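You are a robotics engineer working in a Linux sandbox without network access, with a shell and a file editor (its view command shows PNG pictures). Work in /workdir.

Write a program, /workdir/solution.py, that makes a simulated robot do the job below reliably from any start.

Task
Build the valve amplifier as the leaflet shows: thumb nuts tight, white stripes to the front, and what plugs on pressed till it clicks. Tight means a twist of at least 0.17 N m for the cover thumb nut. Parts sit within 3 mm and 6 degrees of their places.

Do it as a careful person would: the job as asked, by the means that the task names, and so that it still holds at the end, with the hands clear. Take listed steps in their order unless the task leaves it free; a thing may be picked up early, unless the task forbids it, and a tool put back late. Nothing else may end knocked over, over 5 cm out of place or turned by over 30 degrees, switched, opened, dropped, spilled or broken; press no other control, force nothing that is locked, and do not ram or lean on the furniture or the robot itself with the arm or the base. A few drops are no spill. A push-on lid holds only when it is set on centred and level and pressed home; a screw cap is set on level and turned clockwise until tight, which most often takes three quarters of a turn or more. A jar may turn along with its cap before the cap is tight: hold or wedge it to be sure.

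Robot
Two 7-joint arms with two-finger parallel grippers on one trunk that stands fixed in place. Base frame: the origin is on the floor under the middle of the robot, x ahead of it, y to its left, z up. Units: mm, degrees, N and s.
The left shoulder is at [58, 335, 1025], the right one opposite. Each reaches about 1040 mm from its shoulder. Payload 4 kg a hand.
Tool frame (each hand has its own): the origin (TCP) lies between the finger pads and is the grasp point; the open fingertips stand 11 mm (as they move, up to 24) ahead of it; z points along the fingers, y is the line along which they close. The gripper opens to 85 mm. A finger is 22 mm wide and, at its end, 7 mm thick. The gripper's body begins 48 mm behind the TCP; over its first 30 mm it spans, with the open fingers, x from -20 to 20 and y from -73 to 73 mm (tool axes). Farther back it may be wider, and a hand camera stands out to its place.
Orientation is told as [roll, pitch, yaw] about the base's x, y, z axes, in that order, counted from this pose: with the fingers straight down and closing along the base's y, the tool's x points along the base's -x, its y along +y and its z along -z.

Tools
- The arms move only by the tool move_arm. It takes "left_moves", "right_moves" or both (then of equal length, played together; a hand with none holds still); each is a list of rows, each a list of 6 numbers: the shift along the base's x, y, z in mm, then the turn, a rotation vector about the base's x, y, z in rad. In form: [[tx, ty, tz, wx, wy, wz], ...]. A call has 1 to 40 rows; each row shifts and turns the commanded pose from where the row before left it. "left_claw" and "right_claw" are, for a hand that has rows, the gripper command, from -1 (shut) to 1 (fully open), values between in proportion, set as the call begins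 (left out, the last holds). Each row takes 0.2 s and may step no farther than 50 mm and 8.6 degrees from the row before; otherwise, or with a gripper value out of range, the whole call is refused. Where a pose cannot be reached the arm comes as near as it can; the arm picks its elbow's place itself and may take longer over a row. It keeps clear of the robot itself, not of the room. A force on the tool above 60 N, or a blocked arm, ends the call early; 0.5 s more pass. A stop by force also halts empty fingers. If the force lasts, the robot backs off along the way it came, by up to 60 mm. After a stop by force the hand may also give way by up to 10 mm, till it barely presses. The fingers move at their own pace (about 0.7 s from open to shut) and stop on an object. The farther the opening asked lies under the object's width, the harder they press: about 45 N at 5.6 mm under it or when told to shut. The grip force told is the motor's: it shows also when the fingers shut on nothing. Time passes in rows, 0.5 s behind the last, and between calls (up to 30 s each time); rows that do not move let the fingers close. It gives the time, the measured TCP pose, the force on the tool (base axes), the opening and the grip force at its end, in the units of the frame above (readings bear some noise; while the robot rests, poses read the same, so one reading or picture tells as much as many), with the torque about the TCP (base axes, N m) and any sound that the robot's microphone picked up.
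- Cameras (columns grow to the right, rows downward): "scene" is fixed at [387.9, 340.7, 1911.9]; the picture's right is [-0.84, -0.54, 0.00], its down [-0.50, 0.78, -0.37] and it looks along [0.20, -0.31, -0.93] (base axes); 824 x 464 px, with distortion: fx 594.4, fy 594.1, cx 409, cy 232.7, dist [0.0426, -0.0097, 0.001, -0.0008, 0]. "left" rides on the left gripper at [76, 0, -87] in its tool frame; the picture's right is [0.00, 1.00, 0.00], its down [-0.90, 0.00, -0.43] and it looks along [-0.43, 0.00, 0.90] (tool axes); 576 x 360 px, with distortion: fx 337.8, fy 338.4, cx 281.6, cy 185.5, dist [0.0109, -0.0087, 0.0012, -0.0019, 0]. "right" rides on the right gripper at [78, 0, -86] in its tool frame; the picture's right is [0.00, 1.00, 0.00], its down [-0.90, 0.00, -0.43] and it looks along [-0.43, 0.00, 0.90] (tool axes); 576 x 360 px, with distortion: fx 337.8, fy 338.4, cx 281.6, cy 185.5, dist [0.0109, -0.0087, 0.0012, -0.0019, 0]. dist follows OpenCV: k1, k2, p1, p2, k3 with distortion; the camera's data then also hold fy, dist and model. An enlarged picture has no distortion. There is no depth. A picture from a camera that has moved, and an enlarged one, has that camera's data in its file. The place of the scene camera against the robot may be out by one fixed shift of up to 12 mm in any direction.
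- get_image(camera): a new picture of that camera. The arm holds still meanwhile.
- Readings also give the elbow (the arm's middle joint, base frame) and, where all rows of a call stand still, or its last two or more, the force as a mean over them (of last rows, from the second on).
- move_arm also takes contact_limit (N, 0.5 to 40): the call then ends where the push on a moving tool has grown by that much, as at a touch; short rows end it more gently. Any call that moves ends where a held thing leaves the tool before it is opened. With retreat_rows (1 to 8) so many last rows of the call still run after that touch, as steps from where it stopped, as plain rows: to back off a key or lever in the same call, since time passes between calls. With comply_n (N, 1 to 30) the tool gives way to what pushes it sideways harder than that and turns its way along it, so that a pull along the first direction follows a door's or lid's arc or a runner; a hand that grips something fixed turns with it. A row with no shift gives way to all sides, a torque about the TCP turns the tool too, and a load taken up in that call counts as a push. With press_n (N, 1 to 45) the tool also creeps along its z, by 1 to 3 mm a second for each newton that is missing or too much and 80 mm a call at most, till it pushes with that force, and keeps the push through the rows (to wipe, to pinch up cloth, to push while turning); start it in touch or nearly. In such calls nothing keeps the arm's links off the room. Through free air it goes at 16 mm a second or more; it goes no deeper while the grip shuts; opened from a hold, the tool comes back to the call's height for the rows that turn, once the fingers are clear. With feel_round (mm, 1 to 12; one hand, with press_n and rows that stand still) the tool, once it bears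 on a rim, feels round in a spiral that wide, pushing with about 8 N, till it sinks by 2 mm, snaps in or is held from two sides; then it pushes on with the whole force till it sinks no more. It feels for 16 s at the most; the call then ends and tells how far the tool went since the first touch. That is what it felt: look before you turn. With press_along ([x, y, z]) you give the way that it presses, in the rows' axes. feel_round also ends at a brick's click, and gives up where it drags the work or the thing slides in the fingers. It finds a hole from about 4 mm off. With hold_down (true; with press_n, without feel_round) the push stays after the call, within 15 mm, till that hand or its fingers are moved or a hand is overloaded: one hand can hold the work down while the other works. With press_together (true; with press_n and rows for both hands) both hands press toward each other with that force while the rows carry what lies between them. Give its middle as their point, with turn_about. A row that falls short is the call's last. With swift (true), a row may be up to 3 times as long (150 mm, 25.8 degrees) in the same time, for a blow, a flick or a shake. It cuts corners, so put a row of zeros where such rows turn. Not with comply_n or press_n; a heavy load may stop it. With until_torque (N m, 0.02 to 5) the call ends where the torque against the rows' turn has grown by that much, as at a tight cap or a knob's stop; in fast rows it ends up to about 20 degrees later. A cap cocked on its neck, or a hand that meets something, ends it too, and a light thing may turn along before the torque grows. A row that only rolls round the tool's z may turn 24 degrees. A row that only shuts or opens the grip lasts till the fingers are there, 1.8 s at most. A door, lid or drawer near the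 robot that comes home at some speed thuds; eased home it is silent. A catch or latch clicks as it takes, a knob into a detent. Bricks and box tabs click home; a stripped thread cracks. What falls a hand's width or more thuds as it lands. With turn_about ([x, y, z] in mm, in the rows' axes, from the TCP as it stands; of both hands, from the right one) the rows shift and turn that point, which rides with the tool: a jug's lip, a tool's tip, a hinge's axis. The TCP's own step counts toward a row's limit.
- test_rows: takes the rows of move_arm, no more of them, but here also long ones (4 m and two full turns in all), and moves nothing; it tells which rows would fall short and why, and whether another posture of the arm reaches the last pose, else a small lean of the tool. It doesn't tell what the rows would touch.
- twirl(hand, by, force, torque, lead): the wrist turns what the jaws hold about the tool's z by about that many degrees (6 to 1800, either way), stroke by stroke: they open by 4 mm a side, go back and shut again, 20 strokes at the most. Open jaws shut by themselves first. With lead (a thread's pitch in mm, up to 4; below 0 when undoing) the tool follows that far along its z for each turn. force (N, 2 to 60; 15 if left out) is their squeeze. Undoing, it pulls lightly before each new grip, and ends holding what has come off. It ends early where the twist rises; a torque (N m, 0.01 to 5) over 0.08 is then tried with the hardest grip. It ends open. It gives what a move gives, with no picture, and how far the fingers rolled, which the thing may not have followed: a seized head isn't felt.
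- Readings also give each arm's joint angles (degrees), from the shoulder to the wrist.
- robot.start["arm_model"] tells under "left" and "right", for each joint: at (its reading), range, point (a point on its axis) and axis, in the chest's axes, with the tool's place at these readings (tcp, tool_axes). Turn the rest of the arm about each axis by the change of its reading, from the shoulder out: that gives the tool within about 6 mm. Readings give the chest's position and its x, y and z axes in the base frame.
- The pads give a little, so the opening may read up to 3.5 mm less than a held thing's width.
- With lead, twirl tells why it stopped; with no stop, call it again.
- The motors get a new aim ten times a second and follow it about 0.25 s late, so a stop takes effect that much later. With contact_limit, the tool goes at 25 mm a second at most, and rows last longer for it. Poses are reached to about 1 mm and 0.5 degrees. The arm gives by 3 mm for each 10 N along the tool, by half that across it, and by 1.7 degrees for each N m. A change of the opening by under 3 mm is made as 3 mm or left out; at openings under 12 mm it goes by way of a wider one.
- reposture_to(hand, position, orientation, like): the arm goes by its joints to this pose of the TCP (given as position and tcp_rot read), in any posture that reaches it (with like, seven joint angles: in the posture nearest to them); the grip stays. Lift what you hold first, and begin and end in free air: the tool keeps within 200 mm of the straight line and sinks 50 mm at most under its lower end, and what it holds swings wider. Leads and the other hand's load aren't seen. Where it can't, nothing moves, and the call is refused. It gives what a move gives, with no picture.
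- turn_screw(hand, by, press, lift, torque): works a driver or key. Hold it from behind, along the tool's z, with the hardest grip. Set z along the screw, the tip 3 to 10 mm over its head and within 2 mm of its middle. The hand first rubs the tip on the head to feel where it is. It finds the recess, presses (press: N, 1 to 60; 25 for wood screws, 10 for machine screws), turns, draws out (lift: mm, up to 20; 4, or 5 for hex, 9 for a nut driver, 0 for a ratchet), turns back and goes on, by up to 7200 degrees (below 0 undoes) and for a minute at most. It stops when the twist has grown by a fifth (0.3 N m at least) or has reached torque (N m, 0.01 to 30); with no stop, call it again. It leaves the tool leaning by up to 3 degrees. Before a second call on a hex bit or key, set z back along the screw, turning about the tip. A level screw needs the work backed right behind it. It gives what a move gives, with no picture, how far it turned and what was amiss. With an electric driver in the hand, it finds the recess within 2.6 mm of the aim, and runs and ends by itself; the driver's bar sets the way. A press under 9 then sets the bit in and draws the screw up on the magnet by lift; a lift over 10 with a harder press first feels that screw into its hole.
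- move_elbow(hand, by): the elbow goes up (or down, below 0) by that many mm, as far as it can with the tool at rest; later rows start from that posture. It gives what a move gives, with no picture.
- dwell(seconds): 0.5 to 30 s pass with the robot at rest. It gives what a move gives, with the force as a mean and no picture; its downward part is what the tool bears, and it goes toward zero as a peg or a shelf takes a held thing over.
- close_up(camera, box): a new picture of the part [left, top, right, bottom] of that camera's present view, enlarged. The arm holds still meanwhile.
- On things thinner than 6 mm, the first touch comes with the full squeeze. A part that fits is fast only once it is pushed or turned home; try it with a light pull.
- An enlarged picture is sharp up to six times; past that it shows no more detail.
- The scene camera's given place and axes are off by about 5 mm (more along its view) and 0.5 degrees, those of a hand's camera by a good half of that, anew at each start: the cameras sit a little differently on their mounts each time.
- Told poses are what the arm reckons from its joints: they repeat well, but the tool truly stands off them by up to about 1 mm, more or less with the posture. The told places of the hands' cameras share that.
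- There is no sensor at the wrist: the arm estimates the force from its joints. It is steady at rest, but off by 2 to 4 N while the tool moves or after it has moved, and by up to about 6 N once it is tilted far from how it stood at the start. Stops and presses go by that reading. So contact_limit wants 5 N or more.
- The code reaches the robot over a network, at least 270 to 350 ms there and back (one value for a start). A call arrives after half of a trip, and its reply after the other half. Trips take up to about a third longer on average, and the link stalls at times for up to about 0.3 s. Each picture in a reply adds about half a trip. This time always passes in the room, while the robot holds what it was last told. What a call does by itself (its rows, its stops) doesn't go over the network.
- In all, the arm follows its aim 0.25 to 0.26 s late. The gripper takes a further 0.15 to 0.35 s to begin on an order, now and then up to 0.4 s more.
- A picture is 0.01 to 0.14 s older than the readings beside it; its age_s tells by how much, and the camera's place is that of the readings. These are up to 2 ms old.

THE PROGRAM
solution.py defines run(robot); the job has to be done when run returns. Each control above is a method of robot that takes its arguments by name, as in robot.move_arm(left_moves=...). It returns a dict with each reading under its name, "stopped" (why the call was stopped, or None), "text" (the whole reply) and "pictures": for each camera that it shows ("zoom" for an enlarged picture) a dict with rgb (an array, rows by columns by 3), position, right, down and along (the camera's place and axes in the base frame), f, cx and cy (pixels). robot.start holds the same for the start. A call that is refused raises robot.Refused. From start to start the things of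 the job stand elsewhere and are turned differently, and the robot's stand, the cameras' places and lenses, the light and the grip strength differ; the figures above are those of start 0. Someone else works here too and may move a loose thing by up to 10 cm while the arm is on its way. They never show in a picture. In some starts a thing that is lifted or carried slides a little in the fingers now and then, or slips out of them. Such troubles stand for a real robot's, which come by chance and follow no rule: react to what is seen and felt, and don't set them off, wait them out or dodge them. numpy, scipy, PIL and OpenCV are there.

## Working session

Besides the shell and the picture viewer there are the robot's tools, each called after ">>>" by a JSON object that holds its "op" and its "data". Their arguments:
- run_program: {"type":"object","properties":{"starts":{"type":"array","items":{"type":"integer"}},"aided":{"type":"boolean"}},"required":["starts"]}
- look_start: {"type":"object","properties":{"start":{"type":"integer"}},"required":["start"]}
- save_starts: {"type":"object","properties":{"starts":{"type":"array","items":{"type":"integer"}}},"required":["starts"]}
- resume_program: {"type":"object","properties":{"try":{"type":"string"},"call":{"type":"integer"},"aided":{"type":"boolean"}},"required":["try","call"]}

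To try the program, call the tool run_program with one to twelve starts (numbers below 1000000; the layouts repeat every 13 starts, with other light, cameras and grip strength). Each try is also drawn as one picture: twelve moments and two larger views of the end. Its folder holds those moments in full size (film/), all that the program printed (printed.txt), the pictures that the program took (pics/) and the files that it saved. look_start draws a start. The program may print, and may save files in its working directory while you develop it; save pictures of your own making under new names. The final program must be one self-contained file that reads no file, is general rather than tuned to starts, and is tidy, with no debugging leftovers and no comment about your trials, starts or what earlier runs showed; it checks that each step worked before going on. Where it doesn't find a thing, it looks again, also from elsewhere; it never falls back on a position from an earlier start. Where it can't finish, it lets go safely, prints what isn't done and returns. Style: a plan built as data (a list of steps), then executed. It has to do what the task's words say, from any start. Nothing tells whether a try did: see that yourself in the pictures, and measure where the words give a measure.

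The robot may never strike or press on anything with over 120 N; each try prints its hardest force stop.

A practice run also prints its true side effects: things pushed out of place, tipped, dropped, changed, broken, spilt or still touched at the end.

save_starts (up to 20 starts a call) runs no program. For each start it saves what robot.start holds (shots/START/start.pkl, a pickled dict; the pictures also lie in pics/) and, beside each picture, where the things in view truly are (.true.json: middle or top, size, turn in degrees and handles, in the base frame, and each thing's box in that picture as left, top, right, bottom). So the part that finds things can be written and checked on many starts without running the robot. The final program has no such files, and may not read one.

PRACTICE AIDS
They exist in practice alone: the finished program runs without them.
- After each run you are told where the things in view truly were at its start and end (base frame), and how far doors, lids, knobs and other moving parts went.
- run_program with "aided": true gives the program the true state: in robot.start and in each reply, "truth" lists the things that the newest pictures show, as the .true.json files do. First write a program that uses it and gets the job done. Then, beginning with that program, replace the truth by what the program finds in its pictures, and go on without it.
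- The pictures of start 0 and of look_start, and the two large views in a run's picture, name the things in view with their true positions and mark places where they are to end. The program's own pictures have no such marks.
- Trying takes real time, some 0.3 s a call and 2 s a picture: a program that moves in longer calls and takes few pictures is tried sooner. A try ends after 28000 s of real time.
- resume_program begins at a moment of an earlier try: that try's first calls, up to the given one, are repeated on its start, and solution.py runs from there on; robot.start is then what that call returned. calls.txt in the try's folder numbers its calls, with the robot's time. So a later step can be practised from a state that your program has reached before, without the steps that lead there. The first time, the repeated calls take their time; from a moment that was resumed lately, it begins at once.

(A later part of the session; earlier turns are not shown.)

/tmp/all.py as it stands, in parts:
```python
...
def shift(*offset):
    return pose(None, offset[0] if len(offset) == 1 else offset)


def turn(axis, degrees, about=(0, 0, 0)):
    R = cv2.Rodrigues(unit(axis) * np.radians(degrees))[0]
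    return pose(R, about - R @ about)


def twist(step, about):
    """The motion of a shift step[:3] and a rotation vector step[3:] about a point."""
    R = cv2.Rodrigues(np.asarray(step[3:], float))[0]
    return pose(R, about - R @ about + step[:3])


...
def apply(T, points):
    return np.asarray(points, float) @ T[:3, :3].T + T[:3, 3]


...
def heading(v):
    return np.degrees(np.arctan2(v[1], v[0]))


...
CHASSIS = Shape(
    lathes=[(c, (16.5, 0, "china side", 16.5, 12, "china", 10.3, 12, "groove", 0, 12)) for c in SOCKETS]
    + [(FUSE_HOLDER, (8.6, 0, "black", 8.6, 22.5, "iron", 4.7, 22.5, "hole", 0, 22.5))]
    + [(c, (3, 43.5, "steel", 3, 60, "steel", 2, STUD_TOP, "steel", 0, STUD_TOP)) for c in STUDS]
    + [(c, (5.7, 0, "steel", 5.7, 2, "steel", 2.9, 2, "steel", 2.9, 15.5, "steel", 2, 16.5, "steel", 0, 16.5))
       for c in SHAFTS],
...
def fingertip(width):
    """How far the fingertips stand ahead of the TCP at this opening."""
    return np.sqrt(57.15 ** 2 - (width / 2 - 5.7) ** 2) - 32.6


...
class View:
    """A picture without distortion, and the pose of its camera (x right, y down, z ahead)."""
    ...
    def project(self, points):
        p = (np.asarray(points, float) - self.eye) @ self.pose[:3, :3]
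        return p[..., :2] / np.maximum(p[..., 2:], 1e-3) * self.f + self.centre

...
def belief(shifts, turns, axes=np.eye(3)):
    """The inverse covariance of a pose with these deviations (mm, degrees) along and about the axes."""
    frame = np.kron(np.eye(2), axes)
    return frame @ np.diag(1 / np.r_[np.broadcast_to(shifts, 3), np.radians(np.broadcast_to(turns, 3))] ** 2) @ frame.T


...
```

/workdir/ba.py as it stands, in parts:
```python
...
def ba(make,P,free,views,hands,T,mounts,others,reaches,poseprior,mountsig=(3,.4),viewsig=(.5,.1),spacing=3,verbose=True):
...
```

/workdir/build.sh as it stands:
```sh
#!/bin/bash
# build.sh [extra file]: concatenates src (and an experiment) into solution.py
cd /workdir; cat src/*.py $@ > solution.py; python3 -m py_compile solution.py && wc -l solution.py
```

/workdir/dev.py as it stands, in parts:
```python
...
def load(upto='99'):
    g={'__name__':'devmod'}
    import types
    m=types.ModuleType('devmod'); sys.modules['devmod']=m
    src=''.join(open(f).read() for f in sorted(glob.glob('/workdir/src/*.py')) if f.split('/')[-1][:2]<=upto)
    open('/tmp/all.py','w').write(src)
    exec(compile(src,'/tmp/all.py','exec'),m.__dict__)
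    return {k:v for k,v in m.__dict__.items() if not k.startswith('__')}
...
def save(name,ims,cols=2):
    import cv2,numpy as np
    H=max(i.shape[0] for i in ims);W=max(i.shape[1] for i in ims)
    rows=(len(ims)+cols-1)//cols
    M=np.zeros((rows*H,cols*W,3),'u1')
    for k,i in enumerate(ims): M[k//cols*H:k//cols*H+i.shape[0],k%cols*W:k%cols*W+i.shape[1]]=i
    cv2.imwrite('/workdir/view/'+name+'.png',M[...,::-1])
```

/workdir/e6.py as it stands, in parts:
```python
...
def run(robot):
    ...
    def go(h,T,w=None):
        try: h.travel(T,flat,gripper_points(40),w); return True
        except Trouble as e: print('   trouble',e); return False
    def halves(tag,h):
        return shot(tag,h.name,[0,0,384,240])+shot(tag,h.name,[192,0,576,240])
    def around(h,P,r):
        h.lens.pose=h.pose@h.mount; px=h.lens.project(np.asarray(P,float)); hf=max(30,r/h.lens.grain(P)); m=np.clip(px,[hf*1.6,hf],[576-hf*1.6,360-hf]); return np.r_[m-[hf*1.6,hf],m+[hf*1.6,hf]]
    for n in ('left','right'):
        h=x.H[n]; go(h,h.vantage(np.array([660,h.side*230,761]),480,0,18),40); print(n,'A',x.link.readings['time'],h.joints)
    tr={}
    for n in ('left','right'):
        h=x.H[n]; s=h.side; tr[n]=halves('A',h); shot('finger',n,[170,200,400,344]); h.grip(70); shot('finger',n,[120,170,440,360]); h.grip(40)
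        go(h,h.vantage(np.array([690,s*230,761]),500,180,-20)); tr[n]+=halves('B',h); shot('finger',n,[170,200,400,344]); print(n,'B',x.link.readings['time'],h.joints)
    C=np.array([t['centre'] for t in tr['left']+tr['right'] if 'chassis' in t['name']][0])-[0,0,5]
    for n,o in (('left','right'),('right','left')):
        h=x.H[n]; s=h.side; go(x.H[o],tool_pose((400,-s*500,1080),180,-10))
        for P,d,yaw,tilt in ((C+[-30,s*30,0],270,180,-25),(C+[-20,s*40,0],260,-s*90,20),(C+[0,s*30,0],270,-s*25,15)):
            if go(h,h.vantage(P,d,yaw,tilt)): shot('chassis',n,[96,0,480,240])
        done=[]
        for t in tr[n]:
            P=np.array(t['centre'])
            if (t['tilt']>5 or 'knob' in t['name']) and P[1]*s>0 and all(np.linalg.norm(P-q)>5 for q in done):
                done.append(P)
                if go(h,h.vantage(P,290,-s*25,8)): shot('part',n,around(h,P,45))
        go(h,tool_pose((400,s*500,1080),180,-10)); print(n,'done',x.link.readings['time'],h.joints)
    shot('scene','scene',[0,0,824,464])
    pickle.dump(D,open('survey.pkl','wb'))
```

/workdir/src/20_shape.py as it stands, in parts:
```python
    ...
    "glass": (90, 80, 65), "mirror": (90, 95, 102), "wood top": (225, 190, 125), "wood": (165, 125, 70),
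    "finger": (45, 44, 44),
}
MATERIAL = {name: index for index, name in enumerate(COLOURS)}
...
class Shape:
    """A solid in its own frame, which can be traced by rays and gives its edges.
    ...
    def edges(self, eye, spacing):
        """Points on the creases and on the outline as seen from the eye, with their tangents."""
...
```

View /workdir/view/m.png

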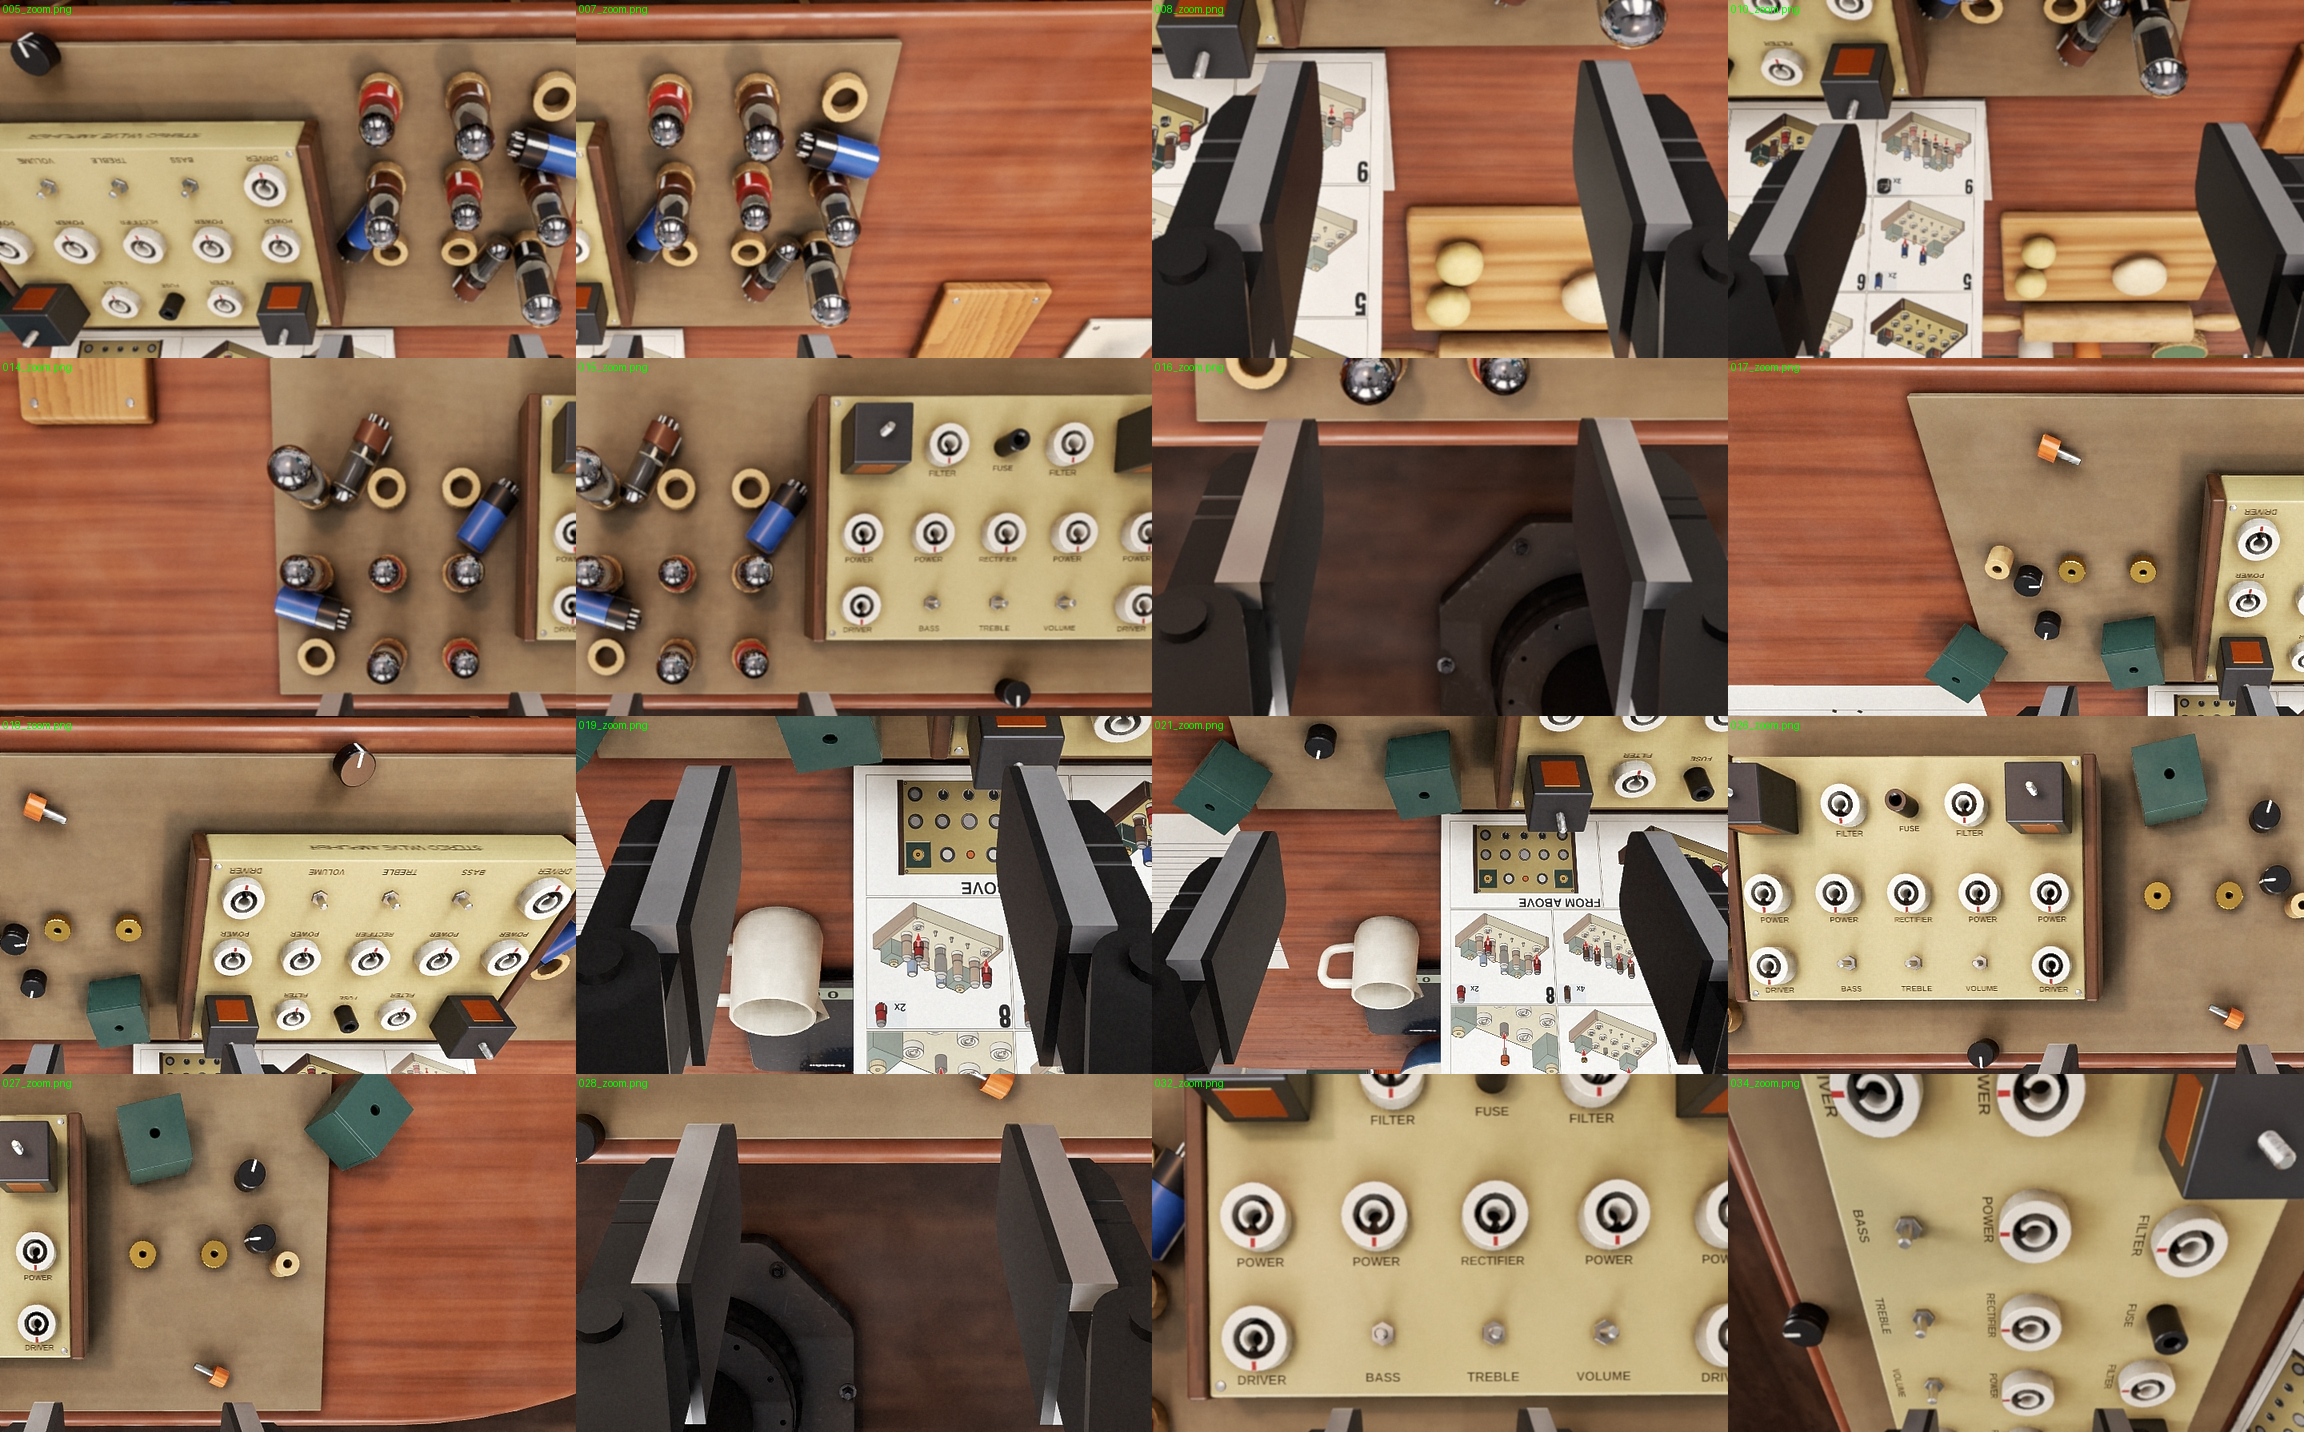

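```bash
cd /workdir; sed -i 's/np.array(\[690,s\*230,761\]),500,180,-20/np.array([692,s*230,761]),545,180,-21/; s/np.array(\[660,h.side\*230,761\]),480,0,18/np.array([665,h.side*230,761]),500,0,17/' e6.py; sed -i "s/; print(n,'A',x.link.readings\['time'\],h.joints)//; s/; print(n,'B',x.link.readings\['time'\],h.joints)//; s/; print(n,'done',x.link.readings\['time'\],h.joints)//" e6.py; ./build.sh xlib.py e6.py
```

```text
916 solution.py
```

>>> {"op": "run_program", "data": {"starts": [105,106,107,108,109,111,112,113,114,115,116], "aided": true}}

```text
start 105: the program ran to its end; ended at 100 s after 44 calls; force stops 0; side effects: none; picture: runs/016_start105/film.png
truly, at the start (base frame, mm): amplifier chassis middle [700.0, -20.0, 816.0], turned -90.0 degrees; transformer cover middle [745.0, -277.0, 785.0], turned -58.0 degrees; transformer cover middle [784.0, -387.0, 785.0], turned -73.0 degrees; rectifier valve middle [735.0, 335.0, 815.0], turned -65.0 degrees; power valve middle [575.0, 265.0, 808.0], turned -120.0 degrees; power valve middle [655.0, 335.0, 808.0], turned -80.0 degrees; power valve middle [655.0, 195.0, 808.0], turned -50.0 degrees; power valve middle [735.0, 265.0, 808.0], turned -105.0 degrees; driver valve middle [575.0, 195.0, 798.0], turned -125.0 degrees; driver valve middle [655.0, 265.0, 798.0], turned -70.0 degrees; filter capacitor middle [735.0, 195.0, 799.0], turned -60.0 degrees; filter capacitor middle [575.0, 335.0, 799.0], turned -115.0 degrees; cover thumb nut middle [690.0, -235.0, 768.0], turned -90.0 degrees; cover thumb nut middle [690.0, -303.0, 768.0], turned -90.0 degrees; fuse carrier middle [813.0, -491.0, 759.0], turned 154.0 degrees; pointer knob middle [539.0, -320.0, 770.0], turned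 -92.0 degrees
truly, at the end (base frame, mm): amplifier chassis middle [700.0, -20.0, 816.0], turned -90.0 degrees; transformer cover middle [745.0, -277.0, 785.0], turned -58.0 degrees; transformer cover middle [784.0, -387.0, 785.0], turned -73.0 degrees; rectifier valve middle [735.0, 335.0, 815.0], turned -65.0 degrees; power valve middle [575.0, 265.0, 808.0], turned -120.0 degrees; power valve middle [655.0, 335.0, 808.0], turned -80.0 degrees; power valve middle [655.0, 195.0, 808.0], turned -50.0 degrees; power valve middle [735.0, 265.0, 808.0], turned -105.0 degrees; driver valve middle [575.0, 195.0, 798.0], turned -125.0 degrees; driver valve middle [655.0, 265.0, 798.0], turned -70.0 degrees; filter capacitor middle [735.0, 195.0, 799.0], turned -60.0 degrees; filter capacitor middle [575.0, 335.0, 799.0], turned -115.0 degrees; cover thumb nut middle [690.0, -235.0, 768.0], turned -90.0 degrees; cover thumb nut middle [690.0, -303.0, 768.0], turned -90.0 degrees; fuse carrier middle [813.0, -491.0, 759.0], turned 154.0 degrees; pointer knob middle [539.0, -320.0, 770.0], turned -92.0 degrees
   trouble a pose is out of the right hand's reach

start 106: the program ran to its end; ended at 117 s after 50 calls; force stops 0; side effects: none; picture: runs/016_start106/film.png
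truly, at the start (base frame, mm): amplifier chassis middle [700.0, -20.0, 816.0], turned -90.0 degrees; transformer cover middle [610.0, -269.0, 785.0], turned 116.0 degrees; transformer cover middle [790.0, -340.0, 785.0], turned -98.0 degrees; rectifier valve middle [735.0, 335.0, 815.0], turned -65.0 degrees; power valve middle [575.0, 265.0, 808.0], turned -120.0 degrees; power valve middle [655.0, 335.0, 808.0], turned -80.0 degrees; power valve middle [655.0, 195.0, 808.0], turned -50.0 degrees; power valve middle [735.0, 265.0, 808.0], turned -105.0 degrees; driver valve middle [575.0, 195.0, 798.0], turned -125.0 degrees; driver valve middle [655.0, 265.0, 798.0], turned -70.0 degrees; filter capacitor middle [712.0, 218.0, 776.0], turned -68.0 degrees; filter capacitor middle [575.0, 335.0, 799.0], turned -115.0 degrees; cover thumb nut middle [679.0, -234.0, 768.0], turned 125.0 degrees; cover thumb nut middle [686.0, -314.0, 768.0], turned 43.0 degrees; fuse carrier middle [630.0, -393.0, 770.0], turned 43.0 degrees; pointer knob middle [543.0, -116.0, 770.0], turned 124.0 degrees
truly, at the end (base frame, mm): amplifier chassis middle [700.0, -20.0, 816.0], turned -90.0 degrees; transformer cover middle [610.0, -269.0, 785.0], turned 116.0 degrees; transformer cover middle [790.0, -340.0, 785.0], turned -98.0 degrees; rectifier valve middle [735.0, 335.0, 815.0], turned -65.0 degrees; power valve middle [575.0, 265.0, 808.0], turned -120.0 degrees; power valve middle [655.0, 335.0, 808.0], turned -80.0 degrees; power valve middle [655.0, 195.0, 808.0], turned -50.0 degrees; power valve middle [735.0, 265.0, 808.0], turned -105.0 degrees; driver valve middle [575.0, 195.0, 798.0], turned -125.0 degrees; driver valve middle [655.0, 265.0, 798.0], turned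 -70.0 degrees; filter capacitor middle [712.0, 218.0, 776.0], turned -68.0 degrees; filter capacitor middle [575.0, 335.0, 799.0], turned -115.0 degrees; cover thumb nut middle [679.0, -234.0, 768.0], turned 125.0 degrees; cover thumb nut middle [686.0, -314.0, 768.0], turned 43.0 degrees; fuse carrier middle [630.0, -393.0, 770.0], turned 43.0 degrees; pointer knob middle [543.0, -116.0, 770.0], turned 124.0 degrees

start 107: the program ran to its end; ended at 90 s after 48 calls; force stops 0; side effects: none; picture: runs/016_start107/film.png
truly, at the start (base frame, mm): amplifier chassis middle [700.0, 30.0, 816.0], turned -90.0 degrees; transformer cover middle [686.0, -393.0, 780.0], turned -7.0 degrees; transformer cover middle [771.0, -215.0, 785.0], turned -134.0 degrees; rectifier valve middle [735.0, 385.0, 815.0], turned -65.0 degrees; power valve middle [575.0, 315.0, 808.0], turned -120.0 degrees; power valve middle [655.0, 385.0, 808.0], turned -80.0 degrees; power valve middle [655.0, 245.0, 808.0], turned -50.0 degrees; power valve middle [735.0, 315.0, 808.0], turned -105.0 degrees; driver valve middle [575.0, 245.0, 798.0], turned -125.0 degrees; driver valve middle [655.0, 315.0, 798.0], turned -70.0 degrees; filter capacitor middle [735.0, 245.0, 799.0], turned -60.0 degrees; filter capacitor middle [554.0, 174.0, 776.0], turned -118.0 degrees; cover thumb nut middle [658.0, -190.0, 768.0], turned -139.0 degrees; cover thumb nut middle [690.0, -253.0, 768.0], turned -90.0 degrees; fuse carrier middle [825.0, -292.0, 770.0], turned -19.0 degrees; pointer knob middle [595.0, -184.0, 770.0], turned 179.0 degrees
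truly, at the end (base frame, mm): amplifier chassis middle [700.0, 30.0, 816.0], turned -90.0 degrees; transformer cover middle [686.0, -393.0, 780.0], turned -7.0 degrees; transformer cover middle [771.0, -215.0, 785.0], turned -134.0 degrees; rectifier valve middle [735.0, 385.0, 815.0], turned -65.0 degrees; power valve middle [575.0, 315.0, 808.0], turned -120.0 degrees; power valve middle [655.0, 385.0, 808.0], turned -80.0 degrees; power valve middle [655.0, 245.0, 808.0], turned -50.0 degrees; power valve middle [735.0, 315.0, 808.0], turned -105.0 degrees; driver valve middle [575.0, 245.0, 798.0], turned -125.0 degrees; driver valve middle [655.0, 315.0, 798.0], turned -70.0 degrees; filter capacitor middle [735.0, 245.0, 799.0], turned -60.0 degrees; filter capacitor middle [554.0, 174.0, 776.0], turned -118.0 degrees; cover thumb nut middle [658.0, -190.0, 768.0], turned -139.0 degrees; cover thumb nut middle [690.0, -253.0, 768.0], turned -90.0 degrees; fuse carrier middle [825.0, -292.0, 770.0], turned -19.0 degrees; pointer knob middle [595.0, -184.0, 770.0], turned 179.0 degrees
   trouble a pose is out of the right hand's reach

start 108: the program ran to its end; ended at 98 s after 46 calls; force stops 0; side effects: none; picture: runs/016_start108/film.png
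truly, at the start (base frame, mm): amplifier chassis middle [700.0, -20.0, 816.0], turned -90.0 degrees; transformer cover middle [802.0, -250.0, 785.0], turned -70.0 degrees; transformer cover middle [810.0, -445.0, 780.0], turned 10.0 degrees; rectifier valve middle [735.0, 335.0, 815.0], turned -65.0 degrees; power valve middle [575.0, 265.0, 808.0], turned -120.0 degrees; power valve middle [655.0, 335.0, 808.0], turned -80.0 degrees; power valve middle [655.0, 195.0, 808.0], turned -50.0 degrees; power valve middle [735.0, 265.0, 808.0], turned -105.0 degrees; driver valve middle [575.0, 195.0, 798.0], turned -125.0 degrees; driver valve middle [655.0, 265.0, 798.0], turned -70.0 degrees; filter capacitor middle [735.0, 195.0, 799.0], turned -60.0 degrees; filter capacitor middle [575.0, 335.0, 799.0], turned -115.0 degrees; cover thumb nut middle [690.0, -235.0, 768.0], turned -90.0 degrees; cover thumb nut middle [690.0, -303.0, 768.0], turned -90.0 degrees; fuse carrier middle [784.0, -332.0, 770.0], turned -14.0 degrees; pointer knob middle [725.0, -210.0, 770.0], turned 8.0 degrees
truly, at the end (base frame, mm): amplifier chassis middle [700.0, -20.0, 816.0], turned -90.0 degrees; transformer cover middle [802.0, -250.0, 785.0], turned -70.0 degrees; transformer cover middle [810.0, -445.0, 780.0], turned 10.0 degrees; rectifier valve middle [735.0, 335.0, 815.0], turned -65.0 degrees; power valve middle [575.0, 265.0, 808.0], turned -120.0 degrees; power valve middle [655.0, 335.0, 808.0], turned -80.0 degrees; power valve middle [655.0, 195.0, 808.0], turned -50.0 degrees; power valve middle [735.0, 265.0, 808.0], turned -105.0 degrees; driver valve middle [575.0, 195.0, 798.0], turned -125.0 degrees; driver valve middle [655.0, 265.0, 798.0], turned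 -70.0 degrees; filter capacitor middle [735.0, 195.0, 799.0], turned -60.0 degrees; filter capacitor middle [575.0, 335.0, 799.0], turned -115.0 degrees; cover thumb nut middle [690.0, -235.0, 768.0], turned -90.0 degrees; cover thumb nut middle [690.0, -303.0, 768.0], turned -90.0 degrees; fuse carrier middle [784.0, -332.0, 770.0], turned -14.0 degrees; pointer knob middle [725.0, -210.0, 770.0], turned 8.0 degrees
   trouble a pose is out of the right hand's reach

start 109: the program ran to its end; ended at 94 s after 48 calls; force stops 0; side effects: none; picture: runs/016_start109/film.png
truly, at the start (base frame, mm): amplifier chassis middle [700.0, -20.0, 816.0], turned -90.0 degrees; transformer cover middle [790.0, -245.0, 785.0], turned -78.0 degrees; transformer cover middle [755.0, -411.0, 785.0], turned -103.0 degrees; rectifier valve middle [735.0, 335.0, 815.0], turned -65.0 degrees; power valve middle [575.0, 265.0, 808.0], turned -120.0 degrees; power valve middle [655.0, 335.0, 808.0], turned -80.0 degrees; power valve middle [655.0, 195.0, 808.0], turned -50.0 degrees; power valve middle [735.0, 265.0, 808.0], turned -105.0 degrees; driver valve middle [575.0, 195.0, 798.0], turned -125.0 degrees; driver valve middle [655.0, 265.0, 798.0], turned -70.0 degrees; filter capacitor middle [735.0, 195.0, 799.0], turned -60.0 degrees; filter capacitor middle [587.0, 304.0, 776.0], turned -62.0 degrees; cover thumb nut middle [690.0, -235.0, 768.0], turned -90.0 degrees; cover thumb nut middle [689.0, -305.0, 768.0], turned -116.0 degrees; fuse carrier middle [631.0, -404.0, 770.0], turned 78.0 degrees; pointer knob middle [540.0, -235.0, 770.0], turned -95.0 degrees
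truly, at the end (base frame, mm): amplifier chassis middle [700.0, -20.0, 816.0], turned -90.0 degrees; transformer cover middle [790.0, -245.0, 785.0], turned -78.0 degrees; transformer cover middle [755.0, -411.0, 785.0], turned -103.0 degrees; rectifier valve middle [735.0, 335.0, 815.0], turned -65.0 degrees; power valve middle [575.0, 265.0, 808.0], turned -120.0 degrees; power valve middle [655.0, 335.0, 808.0], turned -80.0 degrees; power valve middle [655.0, 195.0, 808.0], turned -50.0 degrees; power valve middle [735.0, 265.0, 808.0], turned -105.0 degrees; driver valve middle [575.0, 195.0, 798.0], turned -125.0 degrees; driver valve middle [655.0, 265.0, 798.0], turned -70.0 degrees; filter capacitor middle [735.0, 195.0, 799.0], turned -60.0 degrees; filter capacitor middle [587.0, 304.0, 776.0], turned -62.0 degrees; cover thumb nut middle [690.0, -235.0, 768.0], turned -90.0 degrees; cover thumb nut middle [689.0, -305.0, 768.0], turned -116.0 degrees; fuse carrier middle [631.0, -404.0, 770.0], turned 78.0 degrees; pointer knob middle [540.0, -235.0, 770.0], turned -95.0 degrees

start 111: the program ran to its end; ended at 116 s after 53 calls; force stops 0; side effects: none; picture: runs/016_start111/film.png
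truly, at the start (base frame, mm): amplifier chassis middle [700.0, -20.0, 816.0], turned -90.0 degrees; transformer cover middle [647.0, -414.0, 785.0], turned 167.0 degrees; transformer cover middle [781.0, -432.0, 782.0], turned 63.0 degrees; rectifier valve middle [735.0, 335.0, 815.0], turned -65.0 degrees; power valve middle [575.0, 265.0, 808.0], turned -120.0 degrees; power valve middle [655.0, 335.0, 808.0], turned -80.0 degrees; power valve middle [655.0, 195.0, 808.0], turned -50.0 degrees; power valve middle [735.0, 265.0, 808.0], turned -105.0 degrees; driver valve middle [575.0, 195.0, 798.0], turned -125.0 degrees; driver valve middle [655.0, 265.0, 798.0], turned -70.0 degrees; filter capacitor middle [548.0, 140.0, 776.0], turned 164.0 degrees; filter capacitor middle [605.0, 477.0, 765.0], turned 65.0 degrees; cover thumb nut middle [690.0, -235.0, 768.0], turned -90.0 degrees; cover thumb nut middle [651.0, -288.0, 768.0], turned -91.0 degrees; fuse carrier middle [754.0, -339.0, 770.0], turned -9.0 degrees; pointer knob middle [731.0, -241.0, 770.0], turned 79.0 degrees
truly, at the end (base frame, mm): amplifier chassis middle [700.0, -20.0, 816.0], turned -90.0 degrees; transformer cover middle [647.0, -414.0, 785.0], turned 167.0 degrees; transformer cover middle [781.0, -432.0, 782.0], turned 63.0 degrees; rectifier valve middle [735.0, 335.0, 815.0], turned -65.0 degrees; power valve middle [575.0, 265.0, 808.0], turned -120.0 degrees; power valve middle [655.0, 335.0, 808.0], turned -80.0 degrees; power valve middle [655.0, 195.0, 808.0], turned -50.0 degrees; power valve middle [735.0, 265.0, 808.0], turned -105.0 degrees; driver valve middle [575.0, 195.0, 798.0], turned -125.0 degrees; driver valve middle [655.0, 265.0, 798.0], turned -70.0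 degrees; filter capacitor middle [548.0, 140.0, 776.0], turned 164.0 degrees; filter capacitor middle [605.0, 477.0, 765.0], turned 65.0 degrees; cover thumb nut middle [690.0, -235.0, 768.0], turned -90.0 degrees; cover thumb nut middle [651.0, -288.0, 768.0], turned -91.0 degrees; fuse carrier middle [754.0, -339.0, 770.0], turned -9.0 degrees; pointer knob middle [731.0, -241.0, 770.0], turned 79.0 degrees

start 112: the program ran to its end; ended at 101 s after 48 calls; force stops 0; side effects: none; picture: runs/016_start112/film.png
truly, at the start (base frame, mm): amplifier chassis middle [629.0, 27.0, 816.0], turned 84.0 degrees; transformer cover middle [738.0, -207.0, 785.0], turned -129.0 degrees; transformer cover middle [825.0, -306.0, 785.0], turned 146.0 degrees; rectifier valve middle [735.0, 385.0, 815.0], turned -65.0 degrees; power valve middle [575.0, 315.0, 808.0], turned -120.0 degrees; power valve middle [655.0, 385.0, 808.0], turned -80.0 degrees; power valve middle [655.0, 245.0, 808.0], turned -50.0 degrees; power valve middle [735.0, 315.0, 808.0], turned -105.0 degrees; driver valve middle [575.0, 245.0, 798.0], turned -125.0 degrees; driver valve middle [655.0, 315.0, 798.0], turned -70.0 degrees; filter capacitor middle [735.0, 245.0, 799.0], turned -60.0 degrees; filter capacitor middle [545.0, 411.0, 776.0], turned 109.0 degrees; cover thumb nut middle [690.0, -185.0, 768.0], turned -90.0 degrees; cover thumb nut middle [690.0, -253.0, 768.0], turned -90.0 degrees; fuse carrier middle [626.0, -258.0, 770.0], turned 137.0 degrees; pointer knob middle [545.0, -226.0, 770.0], turned 73.0 degrees
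truly, at the end (base frame, mm): amplifier chassis middle [629.0, 27.0, 816.0], turned 84.0 degrees; transformer cover middle [738.0, -207.0, 785.0], turned -129.0 degrees; transformer cover middle [825.0, -306.0, 785.0], turned 146.0 degrees; rectifier valve middle [735.0, 385.0, 815.0], turned -65.0 degrees; power valve middle [575.0, 315.0, 808.0], turned -120.0 degrees; power valve middle [655.0, 385.0, 808.0], turned -80.0 degrees; power valve middle [655.0, 245.0, 808.0], turned -50.0 degrees; power valve middle [735.0, 315.0, 808.0], turned -105.0 degrees; driver valve middle [575.0, 245.0, 798.0], turned -125.0 degrees; driver valve middle [655.0, 315.0, 798.0], turned -70.0 degrees; filter capacitor middle [735.0, 245.0, 799.0], turned -60.0 degrees; filter capacitor middle [545.0, 411.0, 776.0], turned 109.0 degrees; cover thumb nut middle [690.0, -185.0, 768.0], turned -90.0 degrees; cover thumb nut middle [690.0, -253.0, 768.0], turned -90.0 degrees; fuse carrier middle [626.0, -258.0, 770.0], turned 137.0 degrees; pointer knob middle [545.0, -226.0, 770.0], turned 73.0 degrees

start 113: the program ran to its end; ended at 111 s after 53 calls; force stops 0; side effects: none; picture: runs/016_start113/film.png
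truly, at the start (base frame, mm): amplifier chassis middle [700.0, -20.0, 816.0], turned -90.0 degrees; transformer cover middle [737.0, -248.0, 785.0], turned -125.0 degrees; transformer cover middle [745.0, -438.0, 781.0], turned 73.0 degrees; rectifier valve middle [735.0, 335.0, 815.0], turned -65.0 degrees; power valve middle [575.0, 265.0, 808.0], turned -120.0 degrees; power valve middle [655.0, 335.0, 808.0], turned -80.0 degrees; power valve middle [655.0, 195.0, 808.0], turned -50.0 degrees; power valve middle [735.0, 265.0, 808.0], turned -105.0 degrees; driver valve middle [575.0, 195.0, 798.0], turned -125.0 degrees; driver valve middle [655.0, 265.0, 798.0], turned -70.0 degrees; filter capacitor middle [692.0, 180.0, 776.0], turned 140.0 degrees; filter capacitor middle [539.0, 525.0, 765.0], turned -76.0 degrees; cover thumb nut middle [690.0, -235.0, 768.0], turned -90.0 degrees; cover thumb nut middle [690.0, -303.0, 768.0], turned -90.0 degrees; fuse carrier middle [616.0, -429.0, 759.0], turned -168.0 degrees; pointer knob middle [545.0, -33.0, 770.0], turned -148.0 degrees
truly, at the end (base frame, mm): amplifier chassis middle [700.0, -20.0, 816.0], turned -90.0 degrees; transformer cover middle [737.0, -248.0, 785.0], turned -125.0 degrees; transformer cover middle [745.0, -438.0, 781.0], turned 73.0 degrees; rectifier valve middle [735.0, 335.0, 815.0], turned -65.0 degrees; power valve middle [575.0, 265.0, 808.0], turned -120.0 degrees; power valve middle [655.0, 335.0, 808.0], turned -80.0 degrees; power valve middle [655.0, 195.0, 808.0], turned -50.0 degrees; power valve middle [735.0, 265.0, 808.0], turned -105.0 degrees; driver valve middle [575.0, 195.0, 798.0], turned -125.0 degrees; driver valve middle [655.0, 265.0, 798.0], turned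 -70.0 degrees; filter capacitor middle [692.0, 180.0, 776.0], turned 140.0 degrees; filter capacitor middle [539.0, 525.0, 765.0], turned -76.0 degrees; cover thumb nut middle [690.0, -235.0, 768.0], turned -90.0 degrees; cover thumb nut middle [690.0, -303.0, 768.0], turned -90.0 degrees; pointer knob middle [545.0, -33.0, 770.0], turned -148.0 degrees; pointer knob middle [571.0, -335.0, 770.0], turned 144.0 degrees

start 114: the program ran to its end; ended at 101 s after 50 calls; force stops 0; side effects: none; picture: runs/016_start114/film.png
truly, at the start (base frame, mm): amplifier chassis middle [675.0, -48.0, 816.0], turned -178.0 degrees; transformer cover middle [821.0, -284.0, 785.0], turned -116.0 degrees; transformer cover middle [765.0, -393.0, 785.0], turned -105.0 degrees; rectifier valve middle [735.0, 335.0, 815.0], turned -65.0 degrees; power valve middle [575.0, 265.0, 808.0], turned -120.0 degrees; power valve middle [655.0, 335.0, 808.0], turned -80.0 degrees; power valve middle [655.0, 195.0, 808.0], turned -50.0 degrees; power valve middle [735.0, 265.0, 808.0], turned -105.0 degrees; driver valve middle [575.0, 195.0, 798.0], turned -125.0 degrees; driver valve middle [655.0, 265.0, 798.0], turned -70.0 degrees; filter capacitor middle [722.0, 108.0, 776.0], turned 90.0 degrees; filter capacitor middle [669.0, 136.0, 776.0], turned -58.0 degrees; cover thumb nut middle [690.0, -235.0, 768.0], turned -90.0 degrees; cover thumb nut middle [690.0, -303.0, 768.0], turned -90.0 degrees; fuse carrier middle [654.0, -378.0, 770.0], turned -130.0 degrees; pointer knob middle [551.0, -232.0, 770.0], turned -150.0 degrees
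truly, at the end (base frame, mm): amplifier chassis middle [675.0, -48.0, 816.0], turned -178.0 degrees; transformer cover middle [821.0, -284.0, 785.0], turned -116.0 degrees; transformer cover middle [765.0, -393.0, 785.0], turned -105.0 degrees; rectifier valve middle [735.0, 335.0, 815.0], turned -65.0 degrees; power valve middle [575.0, 265.0, 808.0], turned -120.0 degrees; power valve middle [655.0, 335.0, 808.0], turned -80.0 degrees; power valve middle [655.0, 195.0, 808.0], turned -50.0 degrees; power valve middle [735.0, 265.0, 808.0], turned -105.0 degrees; driver valve middle [575.0, 195.0, 798.0], turned -125.0 degrees; driver valve middle [655.0, 265.0, 798.0], turned -70.0 degrees; filter capacitor middle [722.0, 108.0, 776.0], turned 90.0 degrees; filter capacitor middle [669.0, 136.0, 776.0], turned -58.0 degrees; cover thumb nut middle [690.0, -235.0, 768.0], turned -90.0 degrees; cover thumb nut middle [690.0, -303.0, 768.0], turned -90.0 degrees; fuse carrier middle [654.0, -378.0, 770.0], turned -130.0 degrees; pointer knob middle [551.0, -232.0, 770.0], turned -150.0 degrees

start 115: the program ran to its end; ended at 100 s after 48 calls; force stops 0; side effects: none; picture: runs/016_start115/film.png
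truly, at the start (base frame, mm): amplifier chassis middle [700.0, -20.0, 816.0], turned -90.0 degrees; transformer cover middle [790.0, -245.0, 785.0], turned -78.0 degrees; transformer cover middle [711.0, -406.0, 785.0], turned 154.0 degrees; rectifier valve middle [735.0, 335.0, 815.0], turned -65.0 degrees; power valve middle [575.0, 265.0, 808.0], turned -120.0 degrees; power valve middle [655.0, 335.0, 808.0], turned -80.0 degrees; power valve middle [655.0, 195.0, 808.0], turned -50.0 degrees; power valve middle [735.0, 265.0, 808.0], turned -105.0 degrees; driver valve middle [575.0, 195.0, 798.0], turned -125.0 degrees; driver valve middle [655.0, 265.0, 798.0], turned -70.0 degrees; filter capacitor middle [560.0, 90.0, 776.0], turned -18.0 degrees; filter capacitor middle [575.0, 335.0, 799.0], turned -115.0 degrees; cover thumb nut middle [690.0, -235.0, 768.0], turned -90.0 degrees; cover thumb nut middle [690.0, -303.0, 768.0], turned -90.0 degrees; fuse carrier middle [605.0, -417.0, 764.0], turned -82.0 degrees; pointer knob middle [614.0, -215.0, 770.0], turned 147.0 degrees
truly, at the end (base frame, mm): amplifier chassis middle [700.0, -20.0, 816.0], turned -90.0 degrees; transformer cover middle [790.0, -245.0, 785.0], turned -78.0 degrees; transformer cover middle [711.0, -406.0, 785.0], turned 154.0 degrees; rectifier valve middle [735.0, 335.0, 815.0], turned -65.0 degrees; power valve middle [575.0, 265.0, 808.0], turned -120.0 degrees; power valve middle [655.0, 335.0, 808.0], turned -80.0 degrees; power valve middle [655.0, 195.0, 808.0], turned -50.0 degrees; power valve middle [735.0, 265.0, 808.0], turned -105.0 degrees; driver valve middle [575.0, 195.0, 798.0], turned -125.0 degrees; driver valve middle [655.0, 265.0, 798.0], turned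 -70.0 degrees; filter capacitor middle [560.0, 90.0, 776.0], turned -18.0 degrees; filter capacitor middle [575.0, 335.0, 799.0], turned -115.0 degrees; cover thumb nut middle [690.0, -235.0, 768.0], turned -90.0 degrees; cover thumb nut middle [690.0, -303.0, 768.0], turned -90.0 degrees; fuse carrier middle [605.0, -417.0, 764.0], turned -82.0 degrees; pointer knob middle [614.0, -215.0, 770.0], turned 147.0 degrees

start 116: the program ran to its end; ended at 93 s after 50 calls; force stops 0; side effects: none; picture: runs/016_start116/film.png
truly, at the start (base frame, mm): amplifier chassis middle [700.0, 30.0, 816.0], turned -90.0 degrees; transformer cover middle [825.0, -382.0, 782.0], turned -152.0 degrees; transformer cover middle [748.0, -231.0, 785.0], turned -10.0 degrees; rectifier valve middle [735.0, 385.0, 815.0], turned -65.0 degrees; power valve middle [575.0, 315.0, 808.0], turned -120.0 degrees; power valve middle [655.0, 385.0, 808.0], turned -80.0 degrees; power valve middle [655.0, 245.0, 808.0], turned -50.0 degrees; power valve middle [706.0, 296.0, 776.0], turned -6.0 degrees; driver valve middle [575.0, 245.0, 798.0], turned -125.0 degrees; driver valve middle [655.0, 315.0, 798.0], turned -70.0 degrees; filter capacitor middle [735.0, 245.0, 799.0], turned -60.0 degrees; filter capacitor middle [522.0, 505.0, 765.0], turned 128.0 degrees; cover thumb nut middle [690.0, -185.0, 768.0], turned -90.0 degrees; cover thumb nut middle [690.0, -253.0, 768.0], turned -90.0 degrees; fuse carrier middle [698.0, -365.0, 770.0], turned 159.0 degrees; pointer knob middle [546.0, -259.0, 770.0], turned 168.0 degrees
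truly, at the end (base frame, mm): amplifier chassis middle [700.0, 30.0, 816.0], turned -90.0 degrees; transformer cover middle [825.0, -382.0, 782.0], turned -152.0 degrees; transformer cover middle [748.0, -231.0, 785.0], turned -10.0 degrees; rectifier valve middle [735.0, 385.0, 815.0], turned -65.0 degrees; power valve middle [575.0, 315.0, 808.0], turned -120.0 degrees; power valve middle [655.0, 385.0, 808.0], turned -80.0 degrees; power valve middle [655.0, 245.0, 808.0], turned -50.0 degrees; power valve middle [706.0, 296.0, 776.0], turned -6.0 degrees; driver valve middle [575.0, 245.0, 798.0], turned -125.0 degrees; driver valve middle [655.0, 315.0, 798.0], turned -70.0 degrees; filter capacitor middle [735.0, 245.0, 799.0], turned -60.0 degrees; filter capacitor middle [522.0, 505.0, 765.0], turned 128.0 degrees; cover thumb nut middle [690.0, -185.0, 768.0], turned -90.0 degrees; cover thumb nut middle [690.0, -253.0, 768.0], turned -90.0 degrees; fuse carrier middle [698.0, -365.0, 770.0], turned 159.0 degrees; pointer knob middle [546.0, -259.0, 770.0], turned 168.0 degrees
   trouble a pose is out of the right hand's reach
```

```bash
cd /workdir; cat >> dev.py <<'E'
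def survey(L):
    import cv2
    f=glob.glob(f'/workdir/runs/01[56]_start{104+L}/survey.pkl')[0]
    D=pickle.load(open(f,'rb'))
    for d in D: d['pic']['rgb']=cv2.imdecode(d['pic'].pop('png'),cv2.IMREAD_COLOR)
    return D
def truths(D):
    import numpy as np
    out=[]
    for d in D:
        for t in d['truth'] or []:
            if not any(o['name']==t['name'] and np.linalg.norm(np.subtract(o['centre'],t['centre']))<12 for o in out): out.append(t)
    return out
E
cat > t9.py <<'E'
from ba import *
np.set_printoptions(precision=2,suppress=True,linewidth=200)
M={}
for L in range(13):
    D=survey(L); tr=truths(D); c=[t for t in tr if 'chassis' in t['name']][0]
    T=shift(*c['centre'][:2],811)@turn(Z,c['yaw'])
    use=[d for d in D if d['tag'] in('chassis','A','B')]
    views=[View(d['pic']) for d in use]; hands=[d['cam'] for d in use]
    m={'left':np.zeros(6),'right':np.zeros(6)}
    P,T2,loc=ba(lambda P:CHASSIS,{},[],views,hands,T,m,lambda v:[],(6,4,3,2,1.5,1,.7,.7),belief(.3,.05)*1e3 if c['yaw']==-90 else belief((3,3,.001),(.001,.001,1)),verbose=False)
    print(L,T2[:3,3],round(heading(T2[:3,0]),2),*[np.r_[m[h][:3],np.degrees(m[h][3:])] for h in m],np.std([l[:3] for l in loc],0), sum('knob' in t['name'] for t in tr))
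    M[L]=(m,T2)
pickle.dump(M,open('data/mounts.pkl','wb'))
E
time python3 t9.py
```

```text
0 [633.82 -66.84 811.  ] -91.74 [-0.58 -1.44  5.23  0.21 -0.01 -0.11] [ 2.47  0.56 -6.71 -0.11 -0.02  0.18] [0.24 0.67 0.23] 1
1 [699.99 -19.98 811.  ] -90.0 [ 4.36  1.09  0.85 -0.33 -0.2   0.07] [-0.42  4.14 -4.99  0.06  0.22 -0.17] [0.22 0.26 0.22] 1
2 [700.01 -20.   811.  ] -90.0 [ 0.31  2.02 -2.49 -0.2   0.01  0.25] [ 2.68 -0.5   0.87 -0.15 -0.13 -0.2 ] [0.24 0.45 0.27] 1
3 [699.99  30.   811.  ] -90.0 [-3.27  1.47  1.27 -0.   -0.23  0.01] [ 2.29  0.23 -5.92  0.03  0.1  -0.15] [0.45 0.92 0.46] 1
4 [700.   -19.98 811.  ] -90.0 [-1.81 -2.03  4.62 -0.13 -0.01  0.19] [-3.8  -0.02  1.87  0.06  0.01  0.18] [0.37 0.38 0.57] 1
5 [699.98 -20.01 810.99] -90.0 [ 0.92  2.22 -4.57 -0.11  0.2  -0.35] [ 1.64  1.03  1.67  0.31 -0.04 -0.44] [0.24 0.43 0.25] 1
6 [700.   -20.03 811.  ] -90.0 [-1.77 -1.13 -0.35 -0.23 -0.32  0.06] [-1.81  1.99 -0.77  0.11 -0.03 -0.17] [0.22 0.35 0.25] 1
7 [700.01 -20.03 811.  ] -90.0 [-0.48  1.24 -2.24  0.04  0.31 -0.12] [ 0.48  1.38 -1.88 -0.1  -0.04  0.37] [0.28 0.35 0.37] 1
8 [626.94  26.71 811.  ] 84.0 [ 0.97 -0.36  4.04  0.24  0.   -0.17] [-0.    2.72  1.85 -0.05  0.14 -0.19] [0.57 0.58 0.4 ] 1
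9 [699.99 -19.98 811.  ] -90.0 [-1.76 -0.88  1.63 -0.1  -0.16  0.24] [-0.08  0.22 -3.61 -0.07 -0.03  0.05] [0.16 0.31 0.2 ] 1
10 [675.23 -47.93 811.  ] -178.12 [-0.07  0.03  1.68 -0.12  0.21 -0.13] [ 2.42  0.98  0.76 -0.14 -0.19  0.06] [0.27 0.51 0.29] 1
11 [699.99 -20.02 811.  ] -90.0 [-1.04 -1.19  2.09 -0.14  0.12 -0.07] [ 1.93 -0.25 -4.79  0.1   0.1  -0.12] [0.49 1.13 0.34] 1
12 [699.99  29.99 811.  ] -90.0 [ 1.87 -0.78 -2.31 -0.27  0.11  0.13] [ 2.14  3.15  1.46  0.13 -0.02 -0.29] [0.23 0.47 0.28] 1
real	0m35.286s
user	1m8.404s
sys	0m0.228s
```

```bash
cd /workdir; python3 - <<'E'
s=open('src/20_shape.py').read()
s=s.replace('''    "finger": (45, 44, 44),
''','''    "finger": (45, 44, 44), "rubber": (30, 29, 29), "pad": (140, 135, 135),
''')
open('src/20_shape.py','w').write(s)
E
cat > t10.py <<'E'
from ba import *
np.set_printoptions(precision=2,suppress=True,linewidth=200)
M=pickle.load(open('data/mounts.pkl','rb'))
def pads(width,a=1.2,b=6.5,c=37.5,d=0,X=11):
    half,tip=width/2,fingertip(width)
    side=[((-X,half,tip-c),(X,half+a,tip-d),'rubber','rubber'),((-X,half+a,tip-c),(X,half+b,tip-d),'pad','pad'),((-7.5,half+b,tip-45),(7.5,half+13,tip-12),'rubber','rubber')]
    return Shape([],side+[((l[0],-h[1],l[2]),(h[0],-l[1],h[2]),m,n) for l,h,m,n in side])
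ims=[]
for L in (1,6):
    D=survey(L)
    for d in [d for d in D if d['tag']=='finger'][:3]:
        v=View(d['pic'],twist(M[L][0][d['cam']],np.zeros(3)))
        im=cv2.resize(np.clip(255*(v.rgb/255).clip(0)**.7,0,255).astype('u1'),None,fx=1.4,fy=1.4)
        S=pads(d['width']); p,_=S.edges(np.array([76,0,-87.]),1.5); p=p[p[:,0]>10.9]
        for q in v.project(apply(d['pose'],p)): cv2.circle(im,tuple(((q+.5)*1.4*16-8).astype(int)),12,(0,255,0),-1,cv2.LINE_AA,4)
        ims.append(im); print(d['width'])
save('a',ims,3)
E
python3 t10.py
```

```text
40.3
70.5
40.3
40.0
70.0
40.0
```

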